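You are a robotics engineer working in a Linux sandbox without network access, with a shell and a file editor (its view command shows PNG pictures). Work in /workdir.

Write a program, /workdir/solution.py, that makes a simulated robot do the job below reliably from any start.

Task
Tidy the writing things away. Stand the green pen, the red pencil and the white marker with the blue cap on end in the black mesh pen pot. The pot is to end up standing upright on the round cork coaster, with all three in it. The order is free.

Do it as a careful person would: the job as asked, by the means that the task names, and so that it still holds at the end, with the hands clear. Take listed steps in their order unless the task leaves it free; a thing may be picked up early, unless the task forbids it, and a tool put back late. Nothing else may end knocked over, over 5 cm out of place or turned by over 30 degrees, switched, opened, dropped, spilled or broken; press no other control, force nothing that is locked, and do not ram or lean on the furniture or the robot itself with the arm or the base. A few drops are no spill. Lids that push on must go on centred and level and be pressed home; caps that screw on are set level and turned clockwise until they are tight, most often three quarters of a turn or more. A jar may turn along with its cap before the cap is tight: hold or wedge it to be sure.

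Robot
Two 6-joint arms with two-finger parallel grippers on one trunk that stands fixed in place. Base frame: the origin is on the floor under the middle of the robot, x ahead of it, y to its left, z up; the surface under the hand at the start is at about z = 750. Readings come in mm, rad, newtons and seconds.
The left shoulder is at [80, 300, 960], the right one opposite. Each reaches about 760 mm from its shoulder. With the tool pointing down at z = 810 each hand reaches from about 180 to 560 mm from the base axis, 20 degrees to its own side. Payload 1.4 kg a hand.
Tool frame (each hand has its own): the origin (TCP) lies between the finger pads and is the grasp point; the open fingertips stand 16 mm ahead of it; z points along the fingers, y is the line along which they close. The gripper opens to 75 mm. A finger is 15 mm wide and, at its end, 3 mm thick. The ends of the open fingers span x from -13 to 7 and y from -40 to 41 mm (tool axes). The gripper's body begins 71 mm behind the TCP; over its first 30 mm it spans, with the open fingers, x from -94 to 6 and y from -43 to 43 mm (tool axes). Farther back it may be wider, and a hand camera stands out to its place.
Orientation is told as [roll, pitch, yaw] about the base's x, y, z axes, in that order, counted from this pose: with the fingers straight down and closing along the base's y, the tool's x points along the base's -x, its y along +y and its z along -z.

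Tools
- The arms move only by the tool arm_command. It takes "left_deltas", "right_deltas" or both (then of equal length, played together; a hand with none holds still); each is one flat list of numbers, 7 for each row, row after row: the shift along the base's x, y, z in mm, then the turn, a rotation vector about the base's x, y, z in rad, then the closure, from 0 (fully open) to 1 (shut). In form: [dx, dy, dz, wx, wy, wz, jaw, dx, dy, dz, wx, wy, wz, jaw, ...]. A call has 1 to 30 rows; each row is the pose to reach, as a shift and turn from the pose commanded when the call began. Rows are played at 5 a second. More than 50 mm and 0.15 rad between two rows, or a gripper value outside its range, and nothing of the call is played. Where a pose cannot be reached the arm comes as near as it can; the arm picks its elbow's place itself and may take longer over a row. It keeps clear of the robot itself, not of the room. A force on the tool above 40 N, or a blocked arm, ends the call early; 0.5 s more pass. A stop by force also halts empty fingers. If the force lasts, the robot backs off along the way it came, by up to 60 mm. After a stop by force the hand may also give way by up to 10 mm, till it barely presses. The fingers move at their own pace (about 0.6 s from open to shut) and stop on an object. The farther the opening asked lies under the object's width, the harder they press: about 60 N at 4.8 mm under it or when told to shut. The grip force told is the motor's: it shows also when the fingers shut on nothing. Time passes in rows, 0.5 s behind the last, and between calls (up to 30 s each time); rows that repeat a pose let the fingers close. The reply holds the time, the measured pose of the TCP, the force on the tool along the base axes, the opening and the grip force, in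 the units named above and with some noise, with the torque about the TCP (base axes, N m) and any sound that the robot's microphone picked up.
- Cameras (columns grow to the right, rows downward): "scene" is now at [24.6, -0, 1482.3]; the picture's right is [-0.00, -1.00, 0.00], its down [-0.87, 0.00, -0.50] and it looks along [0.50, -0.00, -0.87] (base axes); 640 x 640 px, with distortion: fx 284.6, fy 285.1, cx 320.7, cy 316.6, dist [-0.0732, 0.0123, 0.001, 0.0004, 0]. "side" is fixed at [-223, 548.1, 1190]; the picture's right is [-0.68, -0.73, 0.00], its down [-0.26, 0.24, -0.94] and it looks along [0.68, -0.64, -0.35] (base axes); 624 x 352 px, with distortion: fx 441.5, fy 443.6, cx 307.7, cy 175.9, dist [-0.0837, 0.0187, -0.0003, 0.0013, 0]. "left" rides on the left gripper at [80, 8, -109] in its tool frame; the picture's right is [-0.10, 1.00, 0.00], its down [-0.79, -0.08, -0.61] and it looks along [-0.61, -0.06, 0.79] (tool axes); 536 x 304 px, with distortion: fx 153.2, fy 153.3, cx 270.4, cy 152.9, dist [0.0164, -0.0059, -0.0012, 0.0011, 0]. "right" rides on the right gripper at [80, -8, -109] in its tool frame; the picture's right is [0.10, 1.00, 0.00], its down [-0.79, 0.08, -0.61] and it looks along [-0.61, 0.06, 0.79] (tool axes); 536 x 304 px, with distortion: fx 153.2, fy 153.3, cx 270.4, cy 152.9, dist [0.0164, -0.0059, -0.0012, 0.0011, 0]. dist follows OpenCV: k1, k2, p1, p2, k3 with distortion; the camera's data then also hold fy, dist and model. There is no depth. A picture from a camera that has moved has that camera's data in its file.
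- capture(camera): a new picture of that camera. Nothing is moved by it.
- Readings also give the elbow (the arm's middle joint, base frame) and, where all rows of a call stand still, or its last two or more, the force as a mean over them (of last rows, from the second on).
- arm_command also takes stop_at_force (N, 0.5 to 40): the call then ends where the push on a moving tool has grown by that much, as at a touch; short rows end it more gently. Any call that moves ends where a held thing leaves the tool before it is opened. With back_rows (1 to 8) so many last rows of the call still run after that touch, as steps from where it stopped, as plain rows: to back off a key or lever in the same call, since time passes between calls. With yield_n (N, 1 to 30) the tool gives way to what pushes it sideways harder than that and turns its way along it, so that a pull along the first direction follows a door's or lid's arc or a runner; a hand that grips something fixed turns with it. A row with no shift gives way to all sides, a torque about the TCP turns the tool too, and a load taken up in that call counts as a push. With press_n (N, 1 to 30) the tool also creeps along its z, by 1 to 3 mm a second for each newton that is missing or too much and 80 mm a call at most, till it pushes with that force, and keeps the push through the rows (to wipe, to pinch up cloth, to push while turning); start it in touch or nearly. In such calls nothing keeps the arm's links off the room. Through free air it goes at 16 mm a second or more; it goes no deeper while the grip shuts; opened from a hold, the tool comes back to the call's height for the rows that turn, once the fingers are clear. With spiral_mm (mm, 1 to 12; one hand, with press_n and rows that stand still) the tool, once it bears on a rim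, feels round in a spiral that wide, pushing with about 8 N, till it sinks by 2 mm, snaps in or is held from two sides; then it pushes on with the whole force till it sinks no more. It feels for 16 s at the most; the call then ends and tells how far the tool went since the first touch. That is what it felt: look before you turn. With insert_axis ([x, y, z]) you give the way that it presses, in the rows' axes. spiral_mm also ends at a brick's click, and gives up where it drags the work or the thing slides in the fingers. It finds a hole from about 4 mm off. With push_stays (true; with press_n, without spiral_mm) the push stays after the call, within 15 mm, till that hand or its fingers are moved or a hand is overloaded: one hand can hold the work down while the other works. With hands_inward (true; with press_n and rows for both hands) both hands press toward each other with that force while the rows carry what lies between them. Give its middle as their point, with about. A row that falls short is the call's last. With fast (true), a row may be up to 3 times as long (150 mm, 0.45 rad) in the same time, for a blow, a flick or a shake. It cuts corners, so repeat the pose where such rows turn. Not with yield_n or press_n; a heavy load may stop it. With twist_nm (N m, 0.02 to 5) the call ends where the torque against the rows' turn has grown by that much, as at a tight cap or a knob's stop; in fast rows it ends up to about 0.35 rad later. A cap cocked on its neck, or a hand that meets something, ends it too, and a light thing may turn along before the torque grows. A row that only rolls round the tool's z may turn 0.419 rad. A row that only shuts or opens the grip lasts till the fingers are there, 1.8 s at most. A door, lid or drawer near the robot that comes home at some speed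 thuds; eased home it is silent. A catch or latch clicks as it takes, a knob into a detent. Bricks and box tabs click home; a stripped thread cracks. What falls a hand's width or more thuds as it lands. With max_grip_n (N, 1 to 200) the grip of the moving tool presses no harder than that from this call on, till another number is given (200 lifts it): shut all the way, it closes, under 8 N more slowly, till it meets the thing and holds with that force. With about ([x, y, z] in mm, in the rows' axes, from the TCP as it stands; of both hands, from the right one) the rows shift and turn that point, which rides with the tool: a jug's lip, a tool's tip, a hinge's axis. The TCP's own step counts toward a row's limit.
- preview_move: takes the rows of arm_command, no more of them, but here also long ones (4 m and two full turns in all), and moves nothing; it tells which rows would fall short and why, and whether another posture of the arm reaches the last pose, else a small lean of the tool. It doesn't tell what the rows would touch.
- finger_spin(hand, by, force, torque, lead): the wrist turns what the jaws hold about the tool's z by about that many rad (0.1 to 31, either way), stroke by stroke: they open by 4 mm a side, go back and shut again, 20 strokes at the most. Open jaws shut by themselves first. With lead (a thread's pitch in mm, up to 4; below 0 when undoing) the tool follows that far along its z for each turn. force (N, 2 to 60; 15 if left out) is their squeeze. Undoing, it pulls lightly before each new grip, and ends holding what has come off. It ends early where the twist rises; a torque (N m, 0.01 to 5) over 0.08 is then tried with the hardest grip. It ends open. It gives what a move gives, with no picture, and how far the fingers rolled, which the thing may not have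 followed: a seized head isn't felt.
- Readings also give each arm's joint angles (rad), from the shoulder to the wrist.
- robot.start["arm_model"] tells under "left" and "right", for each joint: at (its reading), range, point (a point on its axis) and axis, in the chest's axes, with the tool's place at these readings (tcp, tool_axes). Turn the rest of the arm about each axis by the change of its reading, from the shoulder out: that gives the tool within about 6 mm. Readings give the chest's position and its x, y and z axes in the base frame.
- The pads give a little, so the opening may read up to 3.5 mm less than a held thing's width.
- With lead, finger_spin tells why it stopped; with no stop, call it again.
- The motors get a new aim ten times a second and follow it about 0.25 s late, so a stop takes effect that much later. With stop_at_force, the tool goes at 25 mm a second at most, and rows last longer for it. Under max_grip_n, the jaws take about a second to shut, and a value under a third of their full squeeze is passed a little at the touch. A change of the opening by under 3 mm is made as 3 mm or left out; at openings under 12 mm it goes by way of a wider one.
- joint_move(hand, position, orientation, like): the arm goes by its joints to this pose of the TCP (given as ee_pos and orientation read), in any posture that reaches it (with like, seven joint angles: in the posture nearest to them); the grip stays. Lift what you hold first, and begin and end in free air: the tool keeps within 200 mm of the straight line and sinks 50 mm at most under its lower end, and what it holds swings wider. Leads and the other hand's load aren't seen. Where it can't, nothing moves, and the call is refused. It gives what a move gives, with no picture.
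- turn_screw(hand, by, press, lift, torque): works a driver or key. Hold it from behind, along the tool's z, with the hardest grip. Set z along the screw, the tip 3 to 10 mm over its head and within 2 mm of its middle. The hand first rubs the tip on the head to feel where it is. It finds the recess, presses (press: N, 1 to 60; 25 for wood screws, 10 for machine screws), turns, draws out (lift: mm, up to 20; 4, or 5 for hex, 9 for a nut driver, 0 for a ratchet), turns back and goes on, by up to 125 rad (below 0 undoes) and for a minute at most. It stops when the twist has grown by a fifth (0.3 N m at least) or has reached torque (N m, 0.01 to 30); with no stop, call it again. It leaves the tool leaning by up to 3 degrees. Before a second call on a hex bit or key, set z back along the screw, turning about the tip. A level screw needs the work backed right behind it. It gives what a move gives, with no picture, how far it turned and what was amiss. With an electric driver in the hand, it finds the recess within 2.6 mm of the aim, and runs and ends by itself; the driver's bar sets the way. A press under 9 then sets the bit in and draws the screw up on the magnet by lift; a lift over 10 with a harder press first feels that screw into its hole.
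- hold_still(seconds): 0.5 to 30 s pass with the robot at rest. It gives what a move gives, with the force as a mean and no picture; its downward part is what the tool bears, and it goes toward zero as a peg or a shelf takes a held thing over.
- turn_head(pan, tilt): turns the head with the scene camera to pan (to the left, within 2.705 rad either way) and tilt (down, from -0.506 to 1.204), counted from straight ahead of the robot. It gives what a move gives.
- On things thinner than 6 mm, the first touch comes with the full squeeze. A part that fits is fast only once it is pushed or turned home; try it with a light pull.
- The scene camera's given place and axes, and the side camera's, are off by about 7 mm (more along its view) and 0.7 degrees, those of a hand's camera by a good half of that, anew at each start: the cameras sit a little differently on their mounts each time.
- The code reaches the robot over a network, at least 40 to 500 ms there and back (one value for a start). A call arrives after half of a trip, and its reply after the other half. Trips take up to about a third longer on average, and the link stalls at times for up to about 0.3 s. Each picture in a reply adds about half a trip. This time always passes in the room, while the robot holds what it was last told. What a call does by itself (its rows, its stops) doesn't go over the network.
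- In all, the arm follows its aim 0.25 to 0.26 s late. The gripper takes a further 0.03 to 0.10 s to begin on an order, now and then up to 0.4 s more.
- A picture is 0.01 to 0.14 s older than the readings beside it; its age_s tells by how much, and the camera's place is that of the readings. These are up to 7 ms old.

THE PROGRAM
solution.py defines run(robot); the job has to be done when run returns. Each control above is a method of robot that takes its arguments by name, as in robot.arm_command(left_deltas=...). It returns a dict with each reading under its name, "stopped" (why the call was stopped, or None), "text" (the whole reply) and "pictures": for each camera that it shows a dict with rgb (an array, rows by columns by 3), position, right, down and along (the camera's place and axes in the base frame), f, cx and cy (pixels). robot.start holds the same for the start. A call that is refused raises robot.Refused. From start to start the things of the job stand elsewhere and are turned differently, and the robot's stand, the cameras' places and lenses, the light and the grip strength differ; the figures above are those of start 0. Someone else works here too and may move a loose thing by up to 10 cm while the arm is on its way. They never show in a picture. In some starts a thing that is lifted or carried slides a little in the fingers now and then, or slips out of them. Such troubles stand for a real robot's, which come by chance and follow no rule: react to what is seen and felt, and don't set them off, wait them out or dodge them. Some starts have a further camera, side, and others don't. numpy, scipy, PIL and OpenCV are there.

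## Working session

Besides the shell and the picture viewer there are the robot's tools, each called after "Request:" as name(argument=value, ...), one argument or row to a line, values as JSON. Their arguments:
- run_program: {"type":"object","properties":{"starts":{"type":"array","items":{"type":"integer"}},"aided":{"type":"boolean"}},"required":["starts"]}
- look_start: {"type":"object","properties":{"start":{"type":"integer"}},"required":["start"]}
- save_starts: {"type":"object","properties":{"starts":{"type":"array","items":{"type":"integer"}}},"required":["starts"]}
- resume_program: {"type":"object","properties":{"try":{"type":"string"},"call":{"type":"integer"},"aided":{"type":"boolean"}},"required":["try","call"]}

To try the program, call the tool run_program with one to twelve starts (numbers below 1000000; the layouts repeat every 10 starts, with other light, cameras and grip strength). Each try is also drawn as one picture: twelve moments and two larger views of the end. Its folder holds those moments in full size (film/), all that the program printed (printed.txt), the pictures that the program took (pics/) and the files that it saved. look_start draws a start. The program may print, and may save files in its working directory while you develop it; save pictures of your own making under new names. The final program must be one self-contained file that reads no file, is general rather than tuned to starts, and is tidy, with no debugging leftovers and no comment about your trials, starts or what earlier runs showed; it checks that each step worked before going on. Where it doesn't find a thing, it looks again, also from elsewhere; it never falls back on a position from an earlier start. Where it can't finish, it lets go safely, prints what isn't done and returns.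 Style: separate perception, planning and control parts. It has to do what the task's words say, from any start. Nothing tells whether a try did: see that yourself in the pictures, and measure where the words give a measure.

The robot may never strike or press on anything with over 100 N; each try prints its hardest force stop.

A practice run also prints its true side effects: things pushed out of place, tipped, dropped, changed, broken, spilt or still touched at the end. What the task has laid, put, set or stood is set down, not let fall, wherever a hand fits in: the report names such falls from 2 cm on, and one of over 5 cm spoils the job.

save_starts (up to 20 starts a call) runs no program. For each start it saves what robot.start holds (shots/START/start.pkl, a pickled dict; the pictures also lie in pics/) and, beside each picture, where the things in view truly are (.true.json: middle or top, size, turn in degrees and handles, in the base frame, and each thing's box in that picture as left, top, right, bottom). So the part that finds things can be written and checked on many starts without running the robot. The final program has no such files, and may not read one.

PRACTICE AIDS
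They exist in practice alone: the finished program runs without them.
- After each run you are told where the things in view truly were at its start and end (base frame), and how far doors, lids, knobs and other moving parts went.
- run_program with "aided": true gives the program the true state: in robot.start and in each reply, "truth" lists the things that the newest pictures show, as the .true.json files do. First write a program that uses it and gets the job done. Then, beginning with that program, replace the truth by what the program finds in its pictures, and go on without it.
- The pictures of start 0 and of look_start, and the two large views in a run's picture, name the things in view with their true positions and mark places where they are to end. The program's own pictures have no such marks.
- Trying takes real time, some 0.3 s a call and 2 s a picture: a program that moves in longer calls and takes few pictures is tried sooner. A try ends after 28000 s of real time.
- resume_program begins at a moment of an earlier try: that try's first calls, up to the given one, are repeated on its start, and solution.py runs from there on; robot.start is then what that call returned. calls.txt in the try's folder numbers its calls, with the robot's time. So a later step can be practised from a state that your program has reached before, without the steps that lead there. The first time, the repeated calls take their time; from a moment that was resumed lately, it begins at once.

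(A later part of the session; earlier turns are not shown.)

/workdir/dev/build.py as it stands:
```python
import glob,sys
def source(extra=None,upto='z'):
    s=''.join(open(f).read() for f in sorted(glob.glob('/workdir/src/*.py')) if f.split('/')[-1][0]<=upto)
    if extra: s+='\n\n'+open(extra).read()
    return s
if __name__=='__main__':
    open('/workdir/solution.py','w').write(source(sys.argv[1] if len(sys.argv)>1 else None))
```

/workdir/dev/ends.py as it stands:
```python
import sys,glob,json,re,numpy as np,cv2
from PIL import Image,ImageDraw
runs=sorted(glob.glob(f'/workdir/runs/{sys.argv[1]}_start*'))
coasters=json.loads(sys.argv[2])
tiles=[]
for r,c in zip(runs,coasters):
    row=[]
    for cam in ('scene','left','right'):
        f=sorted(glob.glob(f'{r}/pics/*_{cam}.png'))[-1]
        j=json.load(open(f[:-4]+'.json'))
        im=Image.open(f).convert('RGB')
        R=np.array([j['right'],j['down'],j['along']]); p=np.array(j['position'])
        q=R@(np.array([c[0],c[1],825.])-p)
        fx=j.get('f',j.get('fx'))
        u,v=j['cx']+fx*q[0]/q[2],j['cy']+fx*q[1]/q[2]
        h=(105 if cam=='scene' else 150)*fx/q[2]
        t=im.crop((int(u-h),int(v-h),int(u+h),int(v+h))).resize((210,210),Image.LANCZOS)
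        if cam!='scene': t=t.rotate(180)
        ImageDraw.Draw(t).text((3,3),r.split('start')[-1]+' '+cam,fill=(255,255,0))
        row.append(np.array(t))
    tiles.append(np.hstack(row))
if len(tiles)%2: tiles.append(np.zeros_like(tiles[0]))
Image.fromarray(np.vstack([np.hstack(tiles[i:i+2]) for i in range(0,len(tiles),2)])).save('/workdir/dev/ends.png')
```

```bash
cd /workdir && cp solution.py dev/final_v1.py && sed -i "s/runs=sorted(glob.glob(f'\/workdir\/runs\/{sys.argv\[1\]}_start\*'))/runs=sorted(glob.glob(f'\/workdir\/runs\/{sys.argv[1]}_start*'),key=lambda r:int(r.split('start')[-1]))/; s/^coasters=.*/C=[[507,-149],[446,-100],[614,-177],[522,95],[539,-157],[465,-193],[575,-150],[464,-116],[474,48],[556,-93]]; coasters=[C[int(r[-1])] for r in runs]/" dev/ends.py && python3 dev/ends.py 020; cat runs/020_start8776/calls.txt | awk '{printf "%s:%s:%s ", $1,$2,substr($4,1,3)}' | fold -w 200; echo; cat dev/rec.py | head -80
```

```text
1:1.3:tur 2:1.4:cap 3:1.9:cap 4:2.5:cap 5:5.5:arm 6:7.6:arm 7:7.7:cap 8:8.2:cap 9:8.8:cap 10:19.6:arm 11:22.6:arm 12:22.7:cap 13:23.3:cap 14:25.5:arm 15:25.6:cap 16:27.6:arm 17:28.7:arm 18:29.7:arm 19
:32.6:arm 20:34.6:arm 21:36.5:arm 22:40.6:arm 23:44.5:arm 24:44.6:cap 25:45.3:cap 26:47.0:arm 27:50.5:arm 28:50.6:cap 29:51.4:cap 30:54.8:arm 31:56.2:arm 32:58.5:arm 33:63.7:arm 34:65.4:arm 35:68.4:ar
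m 36:68.6:cap 37:69.0:cap 38:69.6:cap 39:81.6:arm 40:88.2:arm 41:94.0:arm 42:94.1:cap 43:94.7:cap 44:97.0:arm 45:97.2:cap 46:98.8:arm 47:99.9:arm 48:102.7:arm 49:104.8:arm 50:106.8:arm 51:113.9:arm 52
:122.2:arm 53:127.7:arm 54:131.8:arm 55:135.4:arm 56:135.6:cap 57:137.8:arm 58:140.7:arm 59:142.1:arm 60:144.6:arm 61:149.4:arm 62:151.3:arm 63:151.4:cap 64:151.8:cap 65:152.5:cap 66:162.0:arm 67:165.
8:arm 68:166.0:cap 69:166.6:cap 70:169.2:arm 71:169.4:cap 72:171.2:arm 73:174.0:arm 74:176.1:arm 75:177.9:arm 76:183.2:arm 77:183.4:cap 78:184.0:cap 79:186.5:arm 80:189.9:arm 81:190.1:cap 82:190.6:cap
 83:194.6:arm 84:196.1:arm 85:198.3:arm 86:200.6:arm 87:205.2:arm 88:206.9:arm 89:207.0:cap 90:207.5:cap 91:208.0:cap 92:220.6:arm 93:220.7:cap 94:221.1:cap 95:223.7:arm 96:223.8:cap 97:225.4:arm 98:2
26.5:arm 99:229.3:arm 100:231.4:arm 101:233.4:arm 102:236.9:arm 103:238.5:arm 104:242.4:arm 105:244.2:arm 106:244.3:cap 107:244.8:cap 108:245.4:cap 109:256.3:arm 110:260.2:arm 111:260.3:cap 112:260.8:
cap 113:263.2:arm 114:263.4:cap 115:265.0:arm 116:266.1:arm 117:268.9:arm 118:270.9:arm 119:272.8:arm 120:277.5:arm 121:281.3:arm 122:281.4:cap 123:282.0:cap 124:285.2:arm 125:288.6:arm 126:288.8:cap 
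127:289.3:cap 128:294.1:arm 129:295.5:arm 130:297.9:arm 131:301.3:arm 132:306.6:arm 133:311.6:arm 134:313.5:arm 135:313.6:cap 136:314.0:cap 137:314.6:cap 138:328.2:arm 139:332.4:arm 140:332.6:cap 141:
333.1:cap 142:333.7:cap 143:338.9:arm 144:339.0:cap 145:339.5:cap 146:340.1:cap 147:344.0:arm 148:345.8:arm 149:346.9:arm 150:349.7:arm 151:351.3:arm 152:352.5:arm 153:352.7:cap 154:353.1:cap 155:353.
7:cap 156:356.2:arm 157:357.8:arm 158:359.5:arm 159:361.1:arm 160:362.8:arm 161:362.9:cap 162:363.4:cap 163:364.1:cap 164:366.5:arm 165:368.1:arm 166:369.8:arm 167:371.5:arm 168:371.6:cap 169:372.2:ca
p 170:372.8:cap 171:374.6:arm 172:374.8:cap 173:375.4:cap 174:375.9:cap 175:377.8:arm 176:378.0:cap 177:378.6:cap 178:379.2:cap 179:381.2:arm 180:384.1:arm 181:385.5:arm 182:388.2:arm 183:393.7:arm 18
4:397.3:arm 185:399.1:arm 186:399.2:cap 187:399.8:cap 188:400.5:cap 
import pickle, time, traceback, sys, copy
_run = run
EV = []
class Recorder:
    def __init__(s, robot):
        s.robot, s.start, s.Refused, s.log, s.clock = robot, robot.start, robot.Refused, [("start", {}, robot.start)], 0
    def __getattr__(s, name):
        def call(**k):
            try:
                r = getattr(s.robot, name)(**k)
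            except s.Refused as e:
                s.log.append((name, k, str(e))); raise
            s.log.append((name, k, dict(r))); s.clock = r.get("clock", s.clock)
            return r
        return call
def plain(x):
    if isinstance(x, View):
        return ("View", x.call, x.camera, x.pose.p, x.pose.R, cv2.imencode(".png", x.free_depth.astype(np.uint16))[1])
    if isinstance(x, Kind): return ("Kind", x.name)
    if isinstance(x, Arm): return ("Arm", x.hand, plain(x.pose), x.width, plain(x.held))
    if hasattr(x, "__dataclass_fields__"): return ("Data", type(x).__name__, {k: plain(getattr(x, k)) for k in x.__dataclass_fields__})
    if isinstance(x, (list, tuple)): return [plain(v) for v in x]
    if isinstance(x, dict): return ("Dict", [(plain(k), plain(v)) for k, v in x.items()])
    if isinstance(x, np.ndarray): return x if x.size < 4000 else x[::len(x) // 500]
    if isinstance(x, (int, float, str, bool, np.number, np.bool_)) or x is None: return x
    return None
def noted(f, n, say=False):
    def g(*a, **k):
        at, t0 = len(REC.log), time.process_time()
        if say:
            print(f"[{at} t={REC.clock:.0f}] {n}", *[getattr(x, "hand", "") + " " + getattr(getattr(getattr(x, "held", None), "kind", None), "name", "") for x in a[1:2]])
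        e = dict(name=n, at=at, args=plain(a), kw=plain(k), scene=plain(JOB[0].scene) if JOB else None); EV.append(e)
        r = f(*a, **k)
        e.update(result=plain(r), end=len(REC.log), after=plain(a[:1]) if isinstance(a[0], Arm) else None, cpu=time.process_time() - t0)
        return r
    return g
JOB = []
for n in ["pot_rod", "shift_rod", "carry_pot", "lay"]:
    setattr(Job, n, noted(getattr(Job, n), n, True))
for c, ns in ((Arm, ["slide", "touch_down", "grip", "open", "follow"]), (Eyes, ["hand", "head"]), (DeskMap, ["locate"]), (Space, ["route"])):
    for n in ns: setattr(c, n, noted(getattr(c, n), n))
for n in [n for n in list(globals()) if n.startswith(("find_", "plan_")) or n in ("read_scene", "head_correction")]:
    globals()[n] = noted(globals()[n], n)
_picture, _init = Eyes.picture, Job.__init__
def picture(self, camera):
    v = _picture(self, camera); v.call, v.camera = len(REC.log) - 1, camera
    return v
def init(self, robot):
    _init(self, robot); JOB[:] = [self]
Eyes.picture, Job.__init__ = picture, init
def run(robot):
    global REC
    REC = Recorder(robot)
    try:
        _run(REC)
    except Exception:
        traceback.print_exc(limit=-4, file=sys.stdout)
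    finally:
        print("calls", len(REC.log), "clock", REC.clock, "cpu", round(time.process_time()))
        if not getattr(robot, "__dict__", {}).get("offline"):
            pickle.dump(REC.log, open("log.pkl", "wb"))
        models = {h: (a.model.postures, plain(a.model.fixes), a.model.mount_shifts) for h, a in JOB[0].arms.items()}
        pickle.dump((EV, models, JOB[0].eyes.head_step), open("events.pkl", "wb"))
```

View /workdir/dev/ends.png

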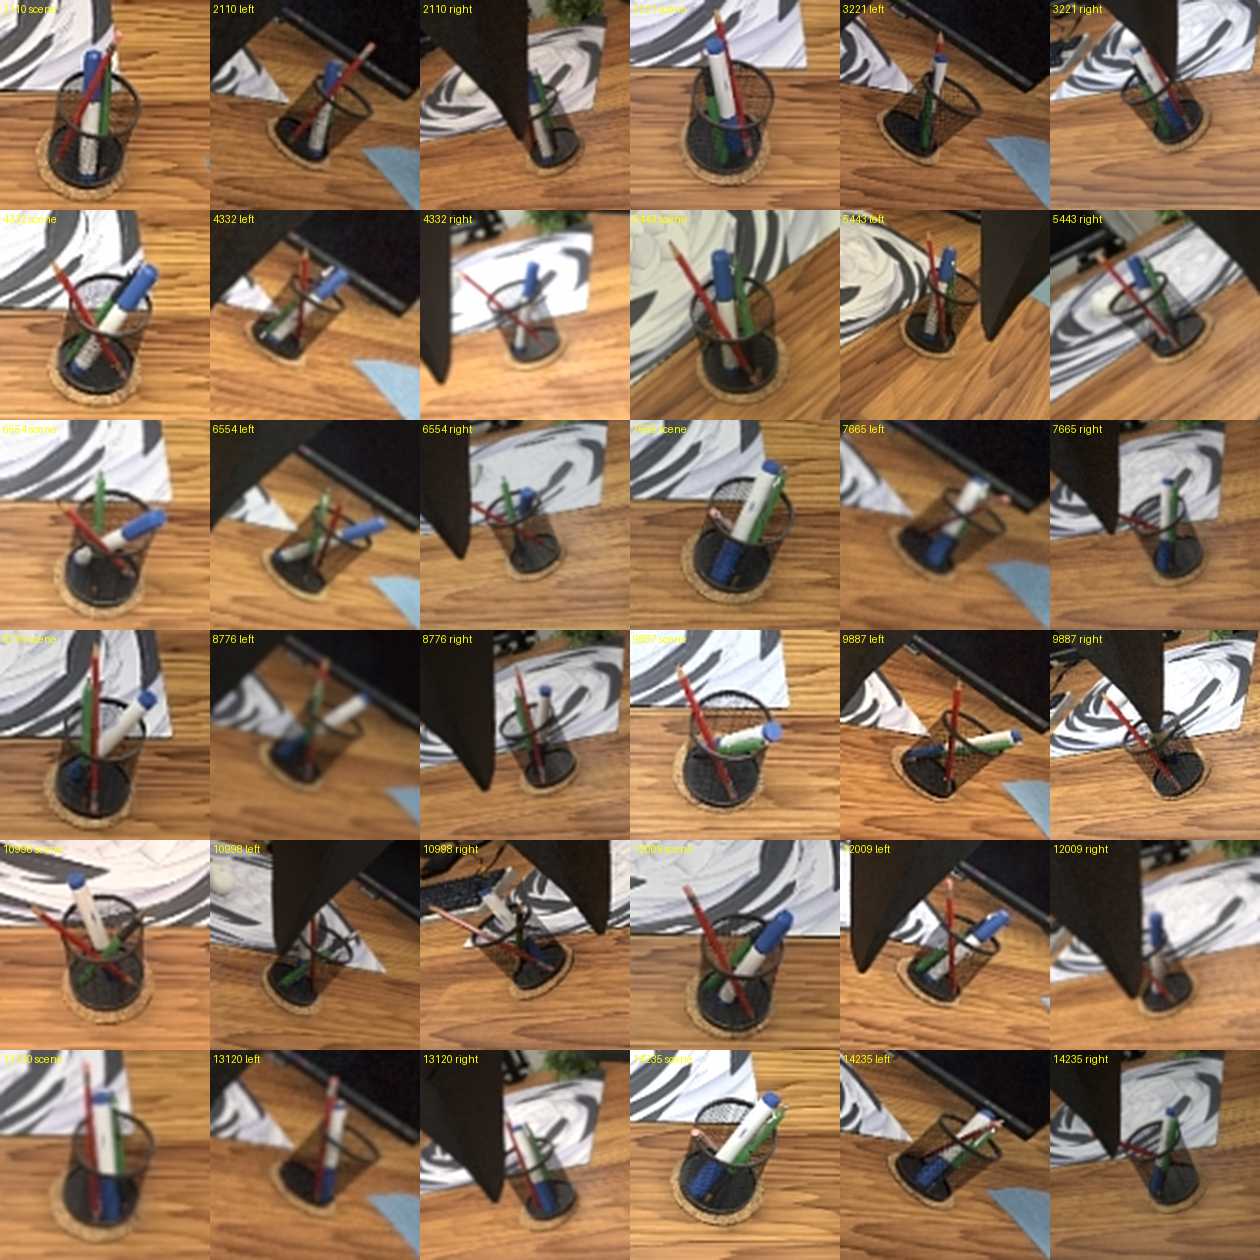

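View /workdir/runs/020_start8776/film.png

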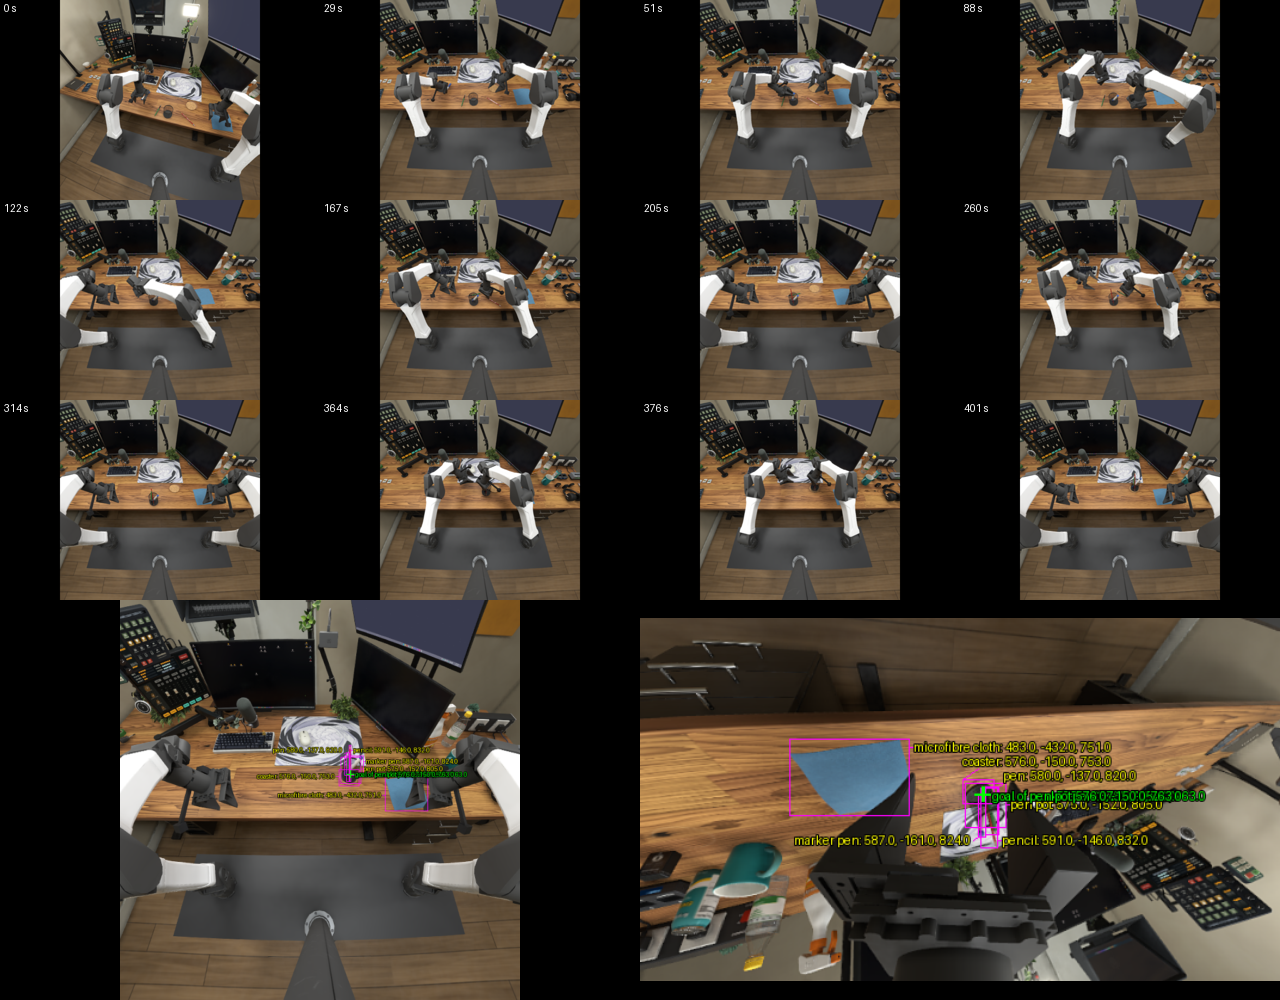

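```bash
cd /workdir && python3 dev/build.py dev/rec.py && cat src/f_plan.py
```

```text
# ======================================================================
# Planning: free space and routes
# ======================================================================

class Space:
    """Where one arm may move: over the front strip of the desk, clear of things and of the other arm.

    How deep the strip is depends on the level; to the sides of the job's things it narrows.
    """

    ROUTE_MARGIN = 22.0
    LEVELS, DEPTHS, SIDE_DEPTH = (790, 800, 880, 910), (350, 420, 420, 355), 300

    def __init__(self, kin, desk, scene, other_arm, without=()):
        self.kin, self.desk = kin, desk
        self.obstacles = np.concatenate([scene.obstacles(without), other_arm + [0, 0, 0, 12]]).astype(np.float32)
        things = scene.obstacles()[:, :3]
        self.depths = np.clip(np.max(desk.depth(things), initial=0) + 30, self.DEPTHS, (420, *self.DEPTHS[1:]))
        self.span = np.percentile(desk.sideways(things), (0, 100)) + (-40, 40) if len(things) else (-np.inf, np.inf)

    def room(self, points):
        """How far points are from what stands at the back of the desk, and from the robot's stand."""
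        sideways = self.desk.sideways(points)
        narrowed = np.maximum(max(self.DEPTHS) - np.abs(sideways - np.clip(sideways, *self.span)), self.SIDE_DEPTH)
        back = np.minimum(np.interp(points[..., 2], self.LEVELS, self.depths), narrowed) - self.desk.depth(points)
        shelf = np.maximum(points[..., 0] - 135, points[..., 2] - 897)
        return np.minimum(np.minimum(back, shelf), norm(points[..., :2]) - 70)

    def ball_clearance(self, centres, radii, floor):
        apart = cdist(centres.reshape(-1, 3), self.obstacles[:, :3]) - self.obstacles[:, 3]
        gaps = np.minimum(apart.min(1).reshape(centres.shape[:-1]), centres[..., 2] - floor)
        return np.min(gaps - radii, -1)

    def clearance(self, q, width, load=None, floor=DESK_Z):
        """The least gap at each of the postures q, with a load given as spheres in the tool frame."""
        pose, balls = self.kin.pose(q), self.kin.balls(q)[:, 2:]
        corners = pose.apply(hand_corners(round(width)))
        local = (self.obstacles[:, :3] - pose.p[:, None].astype(np.float32)) @ pose.R.astype(np.float32)
        elbow, foot = self.kin.links(q)[0][1][:, None], self.kin.base - 60 * UP
        gaps = [np.min(hand_distance(local, width) - self.obstacles[:, 3], 1),
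                np.min(np.minimum(self.room(corners), corners[..., 2] - floor), 1),
                np.min(segment_distance(corners, foot, elbow), 1) - 55,
                np.min(self.room(balls), 1) - self.kin.LINK_RADIUS,
                self.ball_clearance(balls, self.kin.LINK_RADIUS, DESK_Z)]
        if load is not None:
            gaps.append(self.ball_clearance(pose.apply(load[:, :3]), load[:, 3], floor))
        return np.min(gaps, 0)

    def detours(self, start, goal):
        """Paths by way of two postures each, the straight one among them."""
        def raised(q, heights):
            pose = self.kin.pose(q)
            lifted = Pose(pose.p + heights[:, None] * UP, np.tile(pose.R, (len(heights), 1, 1)))
            postures, margin = self.kin.solve(lifted)
            return np.where(margin[:, None] > -0.05, postures, q)

        random, count = np.random.default_rng(6), 500
        size = np.linspace(0, 1, count)
        ends = [raised(q, 170 * random.uniform(0, 1, count) * np.minimum(6 * size, 1)) for q in (start, goal)]
        vias = [a + (b - a) * random.uniform(0, 0.5, (count, 1)) * random.integers(2, size=(count, 1))
                + 0.45 * size[:, None] ** 2 * random.normal(size=(count, 6)) for a, b in (ends, ends[::-1])]
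        allowed = np.vstack([self.kin.limits, start, goal])
        return np.stack(np.broadcast_arrays(start, *np.clip(vias, allowed.min(0), allowed.max(0)), goal), 1)

    def route(self, start, goal, width, load=None):
        """A short path of postures that keeps its margin, or nears obstacles only as its ends do; or None."""
        paths = self.detours(start, goal)
        middles = self.kin.pose(subdivided(paths, 4)).p
        legs = norm(np.diff(paths, axis=1) * [2, 2, 1.5, 1, 1, 0.7]).sum(1)
        cost = 150 * legs + norm(np.diff(middles, axis=1)).sum(1)
        if load is not None:
            cost += np.mean(4 * np.maximum(70 - self.desk.depth(middles), 0) + middles[..., 2], 1)
        at_start, at_goal = self.clearance(np.array([start, goal]), width, load)
        best = (-6.0, None)
        for path in paths[np.argsort(cost)]:
            fine, way = evenly(self.kin, path, 14.0)
            wanted = np.minimum(np.minimum(at_start + 0.1 * way, at_goal + 0.1 * (way[-1] - way)), self.ROUTE_MARGIN)
            spare = np.min(self.clearance(fine, width, load) - wanted)
            if spare > -1.5:
                return path
            best = max(best, (spare, path), key=lambda found: found[0])
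        return best[1]


def subdivided(path, parts):
    """Paths of postures with each leg cut into so many parts."""
    shares = np.arange(parts)[:, None] / parts
    legs = path[..., :-1, None, :] + shares * np.diff(path, axis=-2)[..., None, :]
    return np.concatenate([legs.reshape(path.shape[:-2] + (-1, 6)), path[..., -1:, :]], -2)


def way_along(kin, path, lever):
    """How far the hand has gone at each posture; a turn counts with the given lever."""
    pose = kin.pose(path)
    turns = norm(rotvec(pose.R[1:] @ np.swapaxes(pose.R[:-1], 1, 2)))
    return np.r_[0, np.cumsum(np.maximum(norm(np.diff(pose.p, axis=0)), lever * turns) + 1e-6)]


def resampled(path, way, wanted):
    return np.column_stack([np.interp(wanted, way, joint) for joint in path.T])


def evenly(kin, path, spacing):
    """A path's postures at even steps of the hand, and the way up to each."""
    path = subdivided(path, 8)
    way = way_along(kin, path, 130)
    wanted = np.linspace(0, way[-1], int(way[-1] / spacing) + 2)
    return resampled(path, way, wanted), wanted


def straight(start, goal, count=7):
    """Poses along the straight line between two."""
    steps = np.linspace(0, 1, count)[:, None] * start.step_to(goal)
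    return Pose(start.p + steps[:, :3], turn(steps[:, 3:]) @ start.R)


def reach_and_clearance(space, poses, width, floor=DESK_Z):
    """For stacks of poses that an arm passes in turn: the postures, the least margin and the least clearance."""
    postures, margins = map(np.array, zip(*map(space.kin.solve, poses)))
    margin, clearance = margins.min(0), np.full(margins.shape[1], -50.0)
    reached = np.flatnonzero(margin > 0)
    for batch in np.array_split(reached, len(reached) // 150 + 1):
        if len(batch):
            clearance[batch] = np.min([space.clearance(q[batch], width, floor=floor) for q in postures], 0)
    return postures, margin, clearance


# ======================================================================
# Planning: picking, standing and laying rods
# ======================================================================

HOVER = 55.0


@dataclass(frozen=True)
class Grasp:
    """A rod in a hand's tool frame, and the opening with which the hand comes to it.

    Two angles stretch the reach.  With a skew the hand comes askew, and the shutting fingers turn
    the rod on the desk by that much; with a roll the hand leans about the rod, on one fingertip.
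    """
    hand: str
    held: Rod
    width: float
    skew: float = 0.0
    roll: float = 0.0

    def pose(self, rod):
        """The tool's pose that gets the rod, lying on the desk, into this grasp."""
        axis, station = turn(self.skew * UP) @ rod.axis, self.held.station
        R = frame(axis, turn(self.roll * axis) @ -UP) @ frame(self.held.axis, UP).T
        return Pose(rod.at(station) - R @ self.held.at(station) + abs(self.roll) * self.width / 2 * UP, R)

    def made_at(self, tool, rod):
        """How the rod will be held if the fingers shut with the tool where it is."""
        off = tool.inverse().apply(rod.at(self.held.station)) - self.held.at(self.held.station)
        return self.held.shifted((off @ self.held.axis) * self.held.axis)


def hovering(kin, pose, height=HOVER):
    """The pose lifted; near the end of the arm's reach also drawn in a little."""
    inward = at_height(kin.base - pose.p, 0)
    return pose.shifted(height * (UP + 0.6 * ramp(norm(inward), 400, 500)[..., None] * unit(inward)))


def skimming(pose, kind):
    """The pose lifted until the fingertips just clear the rod."""
    return pose.shifted((2 * kind.radius + 4) * UP)


def between_pads(points):
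    """Whether points of the tool frame lie between the ends of the fingers."""
    x, z = points[..., 0], points[..., 2]
    return (z < 16) & (z > -25) & (x < 6) & (x > -6 - 0.89 * (16 - z))


def holds(kind, stations):
    """The ways to take a lying rod at these stations, with the fingertips on the desk."""
    for station, tilt, sign in itertools.product(stations, np.radians([-30, -20, -10, 0, 10, 18, 25]), (1, -1)):
        axis, down = sign * np.array([np.cos(tilt), 0, np.sin(tilt)]), np.array([-np.sin(tilt), 0, np.cos(tilt)])
        line = (np.max(FINGERTIP @ down) - kind.radius) * down + np.arange(-50, 50, 0.5)[:, None] * axis
        pinched = line[between_pads(line)]
        if len(pinched) >= 22:
            grip = pinched[np.argmin(np.abs(pinched[:, 0] - max(pinched[:, 0].mean(), -6)))]
            yield Rod(kind, grip - station * axis, axis)


def pick_merit(space, grasp, rod, spare=3.0):
    """How good a grasp is to reach and to hold; None if it cannot be made and lifted with room to spare."""
    pose = grasp.pose(rod)
    poses = [pose, skimming(pose, rod.kind), hovering(space.kin, pose)]
    _, (margin,), (clearance,) = reach_and_clearance(space, [pose[None] for pose in poses], grasp.width, -np.inf)
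    swept = straight(pose, poses[-1], 5).apply(grasp.held.spheres[:, :3])
    lying, lifted = (space.ball_clearance(balls, rod.kind.radius, -np.inf) for balls in (rod.spheres[:, :3], swept))
    if clearance < spare or lifted.min() < min(lying, 12) - 7 + spare:
        return None
    tips = pose.apply([[0, side * (grasp.width / 2 + 1), 16] for side in (-1, 1)])
    pinched = np.sum(between_pads(grasp.held.at(np.arange(rod.kind.length))))
    return 0.6 * min(clearance, 15) + 25 * min(margin, 0.25) + 5 * space.desk.bare(tips).mean() + 0.5 * min(pinched, 19)


@dataclass(frozen=True)
class Insertion:
    """Tool poses with the rod over the pot, on its floor, and after letting go; params is what they came from."""
    hover: Pose
    seated: Pose
    away: Pose
    params: np.ndarray
    merit: float


def release_width(kind):
    return 2 * kind.radius + 14


def insertion_poses(scene, held, params):
    """Tool poses and the rod's clearance for: azimuth, lean, the lean's side, and the offset at half height."""
    azimuth, lean, side = params[:, :3].T
    lean, kind = np.clip(lean, 0.07, 0.45), held.kind
    top, foot = sorted(held.ends, key=norm)
    up = np.cos(lean)[:, None] * UP + np.sin(lean)[:, None] * heading(azimuth + side)
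    R = frame(up, heading(azimuth)) @ frame(unit(top - foot), UP).T
    middle = scene.pot + at_height(params[:, 3:], POT_HEIGHT / 2)
    on_floor, at_mouth, over_mouth = (middle + up * (level - POT_HEIGHT / 2) / up[:, 2:]
                                      for level in (POT_FLOOR + 1, POT_HEIGHT, POT_HEIGHT + 24))
    gap = POT_INSIDE - np.maximum(norm((on_floor - scene.pot)[:, :2]), norm((at_mouth - scene.pot)[:, :2]))
    for rod in scene.potted.values():
        apart = segment_distance(rod.spheres[:, :3], on_floor[:, None], (over_mouth + 60 * up)[:, None])
        gap = np.minimum(gap, apart.min(1) - rod.kind.radius + 2)
    seated = Pose(on_floor - R @ foot, R)
    away = seated.shifted(-55 * R[..., 2] + 8 * UP)
    return seated.shifted(over_mouth - on_floor), seated, away, gap - kind.radius


def plan_insertion(space, scene, held, like=None, rounds=5):
    """The best way to stand the held rod in the pot, close to the insertion like if given; or None."""
    def merit(params, thorough=True):
        hover, seated, away, gap = insertion_poses(scene, held, params)
        value = np.minimum(gap, 11) + 0.1 * gap - 3 * params[:, 2] ** 2 - 12 * np.abs(params[:, 1] - 0.28)
        if like is not None:
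            value -= 5 * np.minimum(norm(wrapped(params - like.params)[:, :3] * [1, 2, 0.5]), 1)
        if not thorough:
            margin = np.min([space.kin.solve(pose)[1] for pose in (hover, seated, away)], 0)
            return value + 25 * np.minimum(margin, 0.25) - 100 * (margin <= 0)
        poses = [seated, seated.shifted(0.3 * (hover.p - seated.p)), hover, away]
        _, margin, clearance = reach_and_clearance(space, poses, release_width(held.kind))
        barred = (clearance < 1) | (gap < 0)
        return value + 25 * np.minimum(margin, 0.25) + 0.8 * np.minimum(clearance, 14) - 100 * barred

    random, count = np.random.default_rng(7), 2500
    seeds = np.column_stack([random.uniform(-np.pi, np.pi, count), random.uniform(0.1, 0.42, count),
                             random.normal(0, 0.5, count), random.normal(0, 9, (count, 2))])
    seeds = seeds[np.argsort(-merit(seeds, False) + random.normal(0, 2, count))[:30 + 20 * rounds]]
    seeds = seeds if like is None else np.vstack([seeds, like.params])
    params, value = climb(merit, seeds, np.array([0.15, 0.05, 0.2, 4, 4]), rounds, keep=5, brood=12)
    if value < -40:
        return None
    hover, seated, away, _ = insertion_poses(scene, held, params[None])
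    return Insertion(hover[0], seated[0], away[0], params, value)


def ranked_grasps(spaces, rod, stations, failed, skew=0.0, roll=0.0):
    """Reachable grasps of a lying rod with their merits; those like the failed ones count less."""
    ranked = []
    for hand, held, *angles in itertools.product(HANDS, holds(rod.kind, stations), {-skew, skew}, {-roll, roll}):
        for slack in (24, 14):
            grasp = Grasp(hand, held, 2 * rod.kind.radius / np.cos(skew) + 32 * np.tan(skew) + slack, *angles)
            merit = pick_merit(spaces[hand], grasp, rod)
            if merit is not None:
                alike = sum(other.hand == hand and norm(other.held.back - held.back) < 40 for other in failed)
                ranked.append((merit + 0.4 * slack - 3 * alike ** 2, grasp))
                break
    return sorted(ranked, key=lambda entry: -entry[0])


def any_grasp(spaces, rod, failed):
    """The best grasp anywhere along a lying rod, with no more skew and roll than need be; or None."""
    for angles in ((0, 0), (0.35, 0), (0, 0.26), (0.35, 0.26), (0.65, 0), (0.65, 0.26)):
        ranked = ranked_grasps(spaces, rod, np.linspace(*rod.kind.grips, 5), failed, *angles)
        if ranked:
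            return ranked[0][1]
    return None


def plan_potting(spaces, scene, rod, failed):
    """The best grasp of a lying rod together with an insertion for it, or None."""
    plans = []
    for merit, grasp in ranked_grasps(spaces, rod, rod.kind.grips, failed):
        insertion = plan_insertion(spaces[grasp.hand], scene, grasp.held, rounds=1)
        if insertion:
            kin = spaces[grasp.hand].kin
            change = norm(kin.solve(grasp.pose(rod))[0] - kin.solve(insertion.hover)[0])
            plans.append((merit + insertion.merit - 2 * change, grasp, insertion))
    return max(plans, key=lambda plan: plan[0])[1:] if plans else None


def plan_laying(space, held, near):
    """Tool poses that lay the held rod on free desk in the neighbourhood of near; the best first."""
    places = desk_places(space.desk)
    places = places[(np.abs(space.desk.depth(places) - 160) < 90) & (norm(places[:, :2] - near[:2]) < 400)]
    random = np.random.default_rng(8)
    places = places[random.integers(len(places), size=1200)]
    tilt = np.clip(np.arctan(held.axis[2] / held.axis[0]), -0.55, 0.45)
    in_tool = frame(np.array([np.cos(tilt), 0, np.sin(tilt)]), UP)
    R = frame(heading(random.uniform(-np.pi, np.pi, len(places))), -UP) @ in_tool.T
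    lowest = min(np.min(FINGERTIP @ R[0, 2]), np.min(held.ends @ R[0, 2]) - held.kind.radius)
    poses = Pose(at_height(places - R @ held.middle, DESK_Z - lowest), R)
    passed = [poses, hovering(space.kin, poses)]
    _, margin, clearance = reach_and_clearance(space, passed, release_width(held.kind), -np.inf)
    along = poses.apply(held.spheres[:, :3])
    gap = np.minimum(clearance, space.ball_clearance(along, held.kind.radius, -np.inf))
    merit = (np.minimum(gap, 55) + 60 * np.minimum(margin, 0.25) - 0.15 * norm(places[:, :2] - near[:2])
             + 30 * space.desk.bare(along).mean(1) + 0.5 * np.minimum(space.desk.depth(along).min(1), 90))
    return [poses[k] for k in np.argsort(-merit) if gap[k] > 5]


# ======================================================================
# Planning: carrying the pot, and looking on
# ======================================================================

RIM_WIDTH, RIM_APPROACH, POT_LIFT = 22.0, 80.0, 21.0


@dataclass(frozen=True)
class Carry:
    """A hand's grip on the pot's wall (the tool, from the pot's underside), and where and how far turned it ends."""
    hand: str
    grip: Pose
    goal: np.ndarray
    twist: float
    merit: float

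    def pose(self, pot, share=0.0):
        return Pose(pot, turn(share * self.twist * UP)) @ self.grip


def backed(pose, distance):
    """The pose drawn back along the fingers."""
    return pose.shifted(-distance * pose.R[..., 2])


def pot_outline(pot):
    return np.concatenate([pot + circle(POT_RADIUS, 6) + level * UP for level in (0, POT_HEIGHT)])


def landing_aim(goal, lean, outward):
    """Where the hanging pot has to be to end at goal: it rights itself, and the hand slips outward as it presses."""
    return goal - 0.7 * POT_HEIGHT * lean - 3.5 * unit(outward)


def staging_places(desk, scene):
    """Some free places for the pot, apart from each other and well within both hands' reach; the best first."""
    places = desk_places(desk)[::7]
    places = places[(np.abs(desk.depth(places) - 165) < 85) & (norm(places - scene.pot) > 70)]
    gap = scene.room_for_pot(places)
    if scene.coaster is not None:
        gap = np.minimum(gap, norm(places - scene.coaster) - COASTER_RADIUS - POT_RADIUS + 30)
    merit = np.minimum(gap, 80) + 40 * desk.bare(places) - 0.25 * norm(places[:, :2] - [380, 0])
    taken = []
    for place in places[gap > 35][np.argsort(-merit[gap > 35])]:
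        if len(taken) < 8 and all(norm(place - other) > 80 for other in taken):
            taken.append(place)
    return taken


def rim_grips():
    """Tool poses astride the pot's wall, from its underside, and how firm each is."""
    sides, tilts = np.arange(48) * np.pi / 24, np.radians(np.arange(0, 61, 10))
    side, tilt, flip, depth = all_pairings(sides, tilts, (1, -1), (14, 5))
    outward = heading(side)
    ahead = -(flip * np.sin(tilt))[:, None] * np.cross(UP, outward) - np.cos(tilt)[:, None] * UP
    R = np.roll(frame(flip[:, None] * outward, ahead), 1, -1)
    return Pose(at_height((POT_RADIUS - 1.5) * outward, POT_HEIGHT - depth), R), 0.7 * depth - 5 * tilt ** 2


def plan_carry(hand, space, bare_space, scene, goal, failed, like=None):
    """The best way for a hand to take the pot by its wall and bring it to goal, or None.

    space has the empty pot among its obstacles, bare_space has no pot.  Only if there is no other way
    may the hand brush the loose rods in the pot.  Grips like those of failed carries count less.
    """
    grips, merit = rim_grips()
    poses = [backed(grips.shifted(scene.pot), back) for back in (0, 25, 50, RIM_APPROACH)]
    _, margin, clearance = reach_and_clearance(space, poses, RIM_WIDTH)
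    merit += 2 * np.minimum(clearance, 8) + 25 * np.minimum(margin, 0.25)
    free = clearance > 1
    for rod in scene.potted.values():
        free &= segment_distance(poses[0].p, *rod.ends) > rod.kind.radius + 12
    if scene.potted:
        rods = np.concatenate([rod.spheres for rod in scene.potted.values()])
        local = np.array([(rods[:, :3] - pose.p[:, None]) @ pose.R for pose in poses])
        gap = np.min(hand_distance(local, RIM_WIDTH) - rods[:, 3], (0, 2))
        merit += 0.6 * np.minimum(gap, 22) + 2 * np.minimum(gap, 6)
        free &= gap > -9
    if like is not None:
        merit -= 8 * np.minimum(norm(rotvec(grips.R @ like.grip.R.T)), 1)
    merit -= 3 * sum(norm(grips.p - other.grip.p) < 25 for other in failed if other.hand == hand) ** 2
    taken = np.flatnonzero(free)
    taken, twist = all_pairings(taken[np.argsort(-merit[taken])[:110]], np.arange(-2.0, 2.1, 0.4))
    poses = []
    for share, lift in ((0, POT_LIFT), (0.33, POT_LIFT), (0.67, POT_LIFT), (1, 0)):
        turned = axis_turns(2, share * twist)
        place = scene.pot + share * (goal - scene.pot) + lift * UP
        poses.append(Pose(place + np.einsum("nij,nj->ni", turned, grips.p[taken]), turned @ grips.R[taken]))
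    _, margin, clearance = reach_and_clearance(bare_space, poses + [backed(poses[-1], RIM_APPROACH)], RIM_WIDTH)
    merit = np.where(clearance > 3, merit[taken] + 25 * np.minimum(margin, 0.25) - 2.5 * np.abs(twist), -np.inf)
    if not np.isfinite(merit).any():
        return None
    best = np.argmax(merit)
    return Carry(hand, grips[taken[best]], goal, float(twist[best]), float(merit[best]))


def in_sight(eyes, points, blockers):
    """Whether no sphere stands between each eye and each of its points."""
    apart = segment_distance(blockers[:, :3], eyes[..., None, None, :], points[..., None, :])
    return np.all(apart > blockers[:, 3], -1)


def plan_lookout(space, mount, half_field, targets, blockers, now, distance=250.0):
    """Postures from which a hand's camera sees the targets past the blockers, and enough desk; the best first."""
    def visible(tool, points):
        local = (points - tool.p[:, None]) @ tool.R
        seen = (local - mount.p) @ mount.R
        inside = np.all(np.abs(seen[..., :2]) < half_field * seen[..., 2:], -1)
        return inside & in_sight(mount.p, local, hand_spheres(OPEN)[:-2] - [0, 0, 0, 3])

    random, count = np.random.default_rng(9), 30000
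    centre = targets.mean(0)
    rise, extra = random.uniform(0.35, 1.15, (count, 1)), distance * random.uniform(-0.25, 0.85, count)
    back = np.cos(rise) * heading(random.uniform(-np.pi, np.pi, count)) + np.sin(rise) * UP
    eye = centre + back * (distance + extra[:, None])
    merit = -0.08 * np.abs(extra) - 40 * np.maximum(0.55 - rise[:, 0], 0)
    ahead = unit(-back + random.normal(0, 0.35, (count, 3)) - 0.3 * UP)
    R = np.roll(frame(ahead, random.normal(size=(count, 3))), 2, -1)
    tool = Pose(eye - R @ mount.p, R)
    postures, margin = space.kin.solve(tool)
    taken = np.flatnonzero(margin > 0.03)[:2500]
    taken = taken[space.clearance(postures[taken], OPEN) > 22]
    taken = taken[np.argsort(-merit[taken] - 60 * visible(tool[taken], targets).mean(1))[:400]]
    tool, eye, postures = tool[taken], eye[taken], postures[taken]
    seen = np.mean(visible(tool, targets) & in_sight(eye, targets, blockers), 1)
    wood = space.desk.points[::16, ::16][space.desk.mask[::16, ::16] > 0]
    wood = wood[np.argsort(norm(wood - centre))[:150]]
    grain = np.sum(visible(tool, wood) & (norm(wood - eye[:, None]) < 430), 1)
    from_head = segment_distance(space.kin.balls(postures)[:, -8:, None], space.desk.eye, targets).min(1) > 55
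    baseline = norm(np.cross(unit(eye - centre), unit(space.desk.eye - centre)))
    merit = (merit[taken] + 60 * seen + 0.4 * np.minimum(grain, 70) + 8 * from_head.mean(1) + 20 * baseline
             + 0.3 * np.minimum(space.clearance(postures, OPEN), 55) - 3 * norm(postures - now))
    good = np.flatnonzero(seen > 0.4)
    return postures[good[np.argsort(-merit[good])]]


def plan_parking(hand, space):
    """A posture near the shoulder, out of the head camera's way, in which the hand faces the desk."""
    side = 1 if hand == "left" else -1
    back, inward = all_pairings(np.arange(0, 121, 20.0), np.arange(0, 101, 20.0))
    places = np.column_stack([280 - back, side * (310 - inward), np.full_like(back, 985)])
    poses = Pose(places, np.tile(turn([-0.35 * side, -0.22, 0]) @ TOOL_DOWN, (len(places), 1, 1)))
    (postures,), _, clearance = reach_and_clearance(space, [poses], OPEN)
    return postures[np.argmax(np.minimum(clearance, 10) - 0.2 * np.hypot(back, 1.5 * inward))]
```

Request:
run_program(
  starts=[8776,13120],
  aided=true,
)

```text
start 8776: the program ran to its end; ended at 304 s after 152 calls; force stops 0; side effects: none; picture: runs/021_start8776/film.png
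truly, at the start (base frame, mm): pencil middle [422.0, -128.0, 754.0], turned 54.0 degrees; pen pot middle [421.0, 54.0, 799.0], turned 165.0 degrees; pen middle [438.0, 150.0, 755.0], turned -10.0 degrees; marker pen middle [572.0, 325.0, 759.0], turned -20.0 degrees; coaster middle [575.0, -150.0, 753.0], turned 39.0 degrees; microfibre cloth middle [483.0, -432.0, 751.0], its own corners [[385.0, -348.0, 751.0], [398.0, -525.0, 751.0], [575.0, -513.0, 751.0], [562.0, -337.0, 751.0]], 100% lying open; foam windscreen middle [760.0, 325.0, 1011.0], turned -88.0 degrees; down arrow key middle [769.0, 298.0, 776.0], slid to -0.0 (shut 0.0, open 3.0); back arrow key middle [769.0, 317.0, 776.0], slid to -0.0 (shut 0.0, open 3.0); forward arrow key middle [769.0, 279.0, 776.0], slid to -0.0 (shut 0.0, open 3.0); fn key middle [769.0, 346.0, 776.0], slid to -0.0 (shut 0.0, open 3.0); menu key middle [769.0, 370.0, 776.0], slid to -0.0 (shut 0.0, open 3.0); microphone middle [787.0, 329.0, 953.0], turned to -0.0 degrees (shut 0.0, open -45.0); second alt key middle [769.0, 394.0, 776.0], slid to -0.0 (shut 0.0, open 3.0); up arrow key middle [788.0, 298.0, 778.0], slid to -0.0 (shut 0.0, open 3.0); second shift key middle [788.0, 337.0, 778.0], slid to -0.0 (shut 0.0, open 3.0)
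truly, at the end (base frame, mm): pencil middle [588.0, -156.0, 832.0], turned 11.0 degrees; pen pot middle [571.0, -151.0, 805.0], turned 88.0 degrees; pen middle [580.0, -146.0, 819.0], turned -93.0 degrees; marker pen middle [562.0, -149.0, 822.0], turned -139.0 degrees; coaster middle [575.0, -150.0, 753.0], turned 39.0 degrees; microfibre cloth middle [483.0, -432.0, 751.0], its own corners [[385.0, -348.0, 751.0], [398.0, -525.0, 751.0], [575.0, -513.0, 751.0], [562.0, -337.0, 751.0]], 100% lying open
truly, parts that move: down arrow key slides from 0 (shut) to 3 (open) mm: -0 at the start, -0 to -0 on the way, -0 at the end; back arrow key slides from 0 (shut) to 3 (open) mm: -0 at the start, -0 to -0 on the way, -0 at the end; forward arrow key slides from 0 (shut) to 3 (open) mm: -0 at the start, -0 to -0 on the way, -0 at the end; fn key slides from 0 (shut) to 3 (open) mm: -0 at the start, -0 to -0 on the way, -0 at the end; menu key slides from 0 (shut) to 3 (open) mm: -0 at the start, -0 to -0 on the way, -0 at the end; microphone turns from 0 (shut) to -45 (open) degrees: -0 at the start, -0 to -0 on the way, -0 at the end; second alt key slides from 0 (shut) to 3 (open) mm: -0 at the start, -0 to -0 on the way, -0 at the end; up arrow key slides from 0 (shut) to 3 (open) mm: -0 at the start, -0 to -0 on the way, -0 at the end
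[10 t=8] pot_rod left marker
Trying again: the marker is not where it was
[20 t=32] pot_rod left marker
[49 t=92] pot_rod right pen
[80 t=166] pot_rod right pencil
[107 t=227] carry_pot right 
Done: all three stand in the pot, the pot on the coaster.
calls 153 clock 303.0 cpu 84

start 13120: the program ran to its end; ended at 557 s after 234 calls; force stops 0; side effects: none; picture: runs/021_start13120/film.png
truly, at the start (base frame, mm): pencil middle [371.0, -96.0, 754.0], turned -65.0 degrees; pen pot middle [546.0, 120.0, 799.0], turned 89.0 degrees; pen middle [341.0, 214.0, 755.0], turned -96.0 degrees; marker pen middle [426.0, 228.0, 759.0], turned 119.0 degrees; coaster middle [507.0, -149.0, 753.0], turned 166.0 degrees; microfibre cloth middle [433.0, -382.0, 751.0], its own corners [[335.0, -298.0, 751.0], [348.0, -475.0, 751.0], [525.0, -463.0, 751.0], [512.0, -287.0, 751.0]], 100% lying open; forward arrow key middle [719.0, 329.0, 776.0], slid to -0.0 (shut 0.0, open 3.0); down arrow key middle [719.0, 348.0, 776.0], slid to -0.0 (shut 0.0, open 3.0); foam windscreen middle [710.0, 375.0, 1011.0], turned -88.0 degrees; back arrow key middle [719.0, 367.0, 776.0], slid to -0.0 (shut 0.0, open 3.0); fn key middle [719.0, 396.0, 776.0], slid to -0.0 (shut 0.0, open 3.0); microphone middle [737.0, 379.0, 953.0], turned to -0.0 degrees (shut 0.0, open -45.0); up arrow key middle [738.0, 348.0, 778.0], slid to -0.0 (shut 0.0, open 3.0); menu key middle [719.0, 420.0, 776.0], slid to -0.0 (shut 0.0, open 3.0); second shift key middle [738.0, 387.0, 778.0], slid to -0.0 (shut 0.0, open 3.0); second alt key middle [719.0, 444.0, 776.0], slid to -0.0 (shut 0.0, open 3.0)
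truly, at the end (base frame, mm): pencil middle [502.0, -129.0, 832.0], turned -119.0 degrees; pen pot middle [505.0, -149.0, 805.0], turned 55.0 degrees; pen middle [518.0, -157.0, 821.0], turned -99.0 degrees; marker pen middle [504.0, -154.0, 821.0], turned -97.0 degrees; coaster middle [508.0, -149.0, 753.0], turned 165.0 degrees; microfibre cloth middle [433.0, -382.0, 751.0], its own corners [[335.0, -298.0, 751.0], [348.0, -475.0, 751.0], [525.0, -463.0, 751.0], [512.0, -287.0, 751.0]], 100% lying open; foam windscreen middle [710.0, 375.0, 1011.0], turned -88.0 degrees
truly, parts that move: forward arrow key slides from 0 (shut) to 3 (open) mm: -0 at the start, -0 to -0 on the way, -0 at the end; down arrow key slides from 0 (shut) to 3 (open) mm: -0 at the start, -0 to -0 on the way, -0 at the end; back arrow key slides from 0 (shut) to 3 (open) mm: -0 at the start, -0 to -0 on the way, -0 at the end; fn key slides from 0 (shut) to 3 (open) mm: -0 at the start, -0 to -0 on the way, -0 at the end; microphone turns from 0 (shut) to -45 (open) degrees: -0 at the start, -0 to -0 on the way, -0 at the end; up arrow key slides from 0 (shut) to 3 (open) mm: -0 at the start, -0 to -0 on the way, -0 at the end; menu key slides from 0 (shut) to 3 (open) mm: -0 at the start, -0 to -0 on the way, -0 at the end; second shift key slides from 0 (shut) to 3 (open) mm: -0 at the start, -0 to -0 on the way, -0 at the end
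[10 t=9] pot_rod left marker
Trying again: the left arm was stopped: stopped in row 9 (left hand): the held thing left the tool; the commanded pose is now the measured one
[28 t=58] pot_rod left marker
[57 t=132] pot_rod left pen
[93 t=239] pot_rod right pencil
[129 t=333] carry_pot left 
[189 t=454] carry_pot right 
Done: all three stand in the pot, the pot on the coaster.
calls 235 clock 556.6 cpu 143
```

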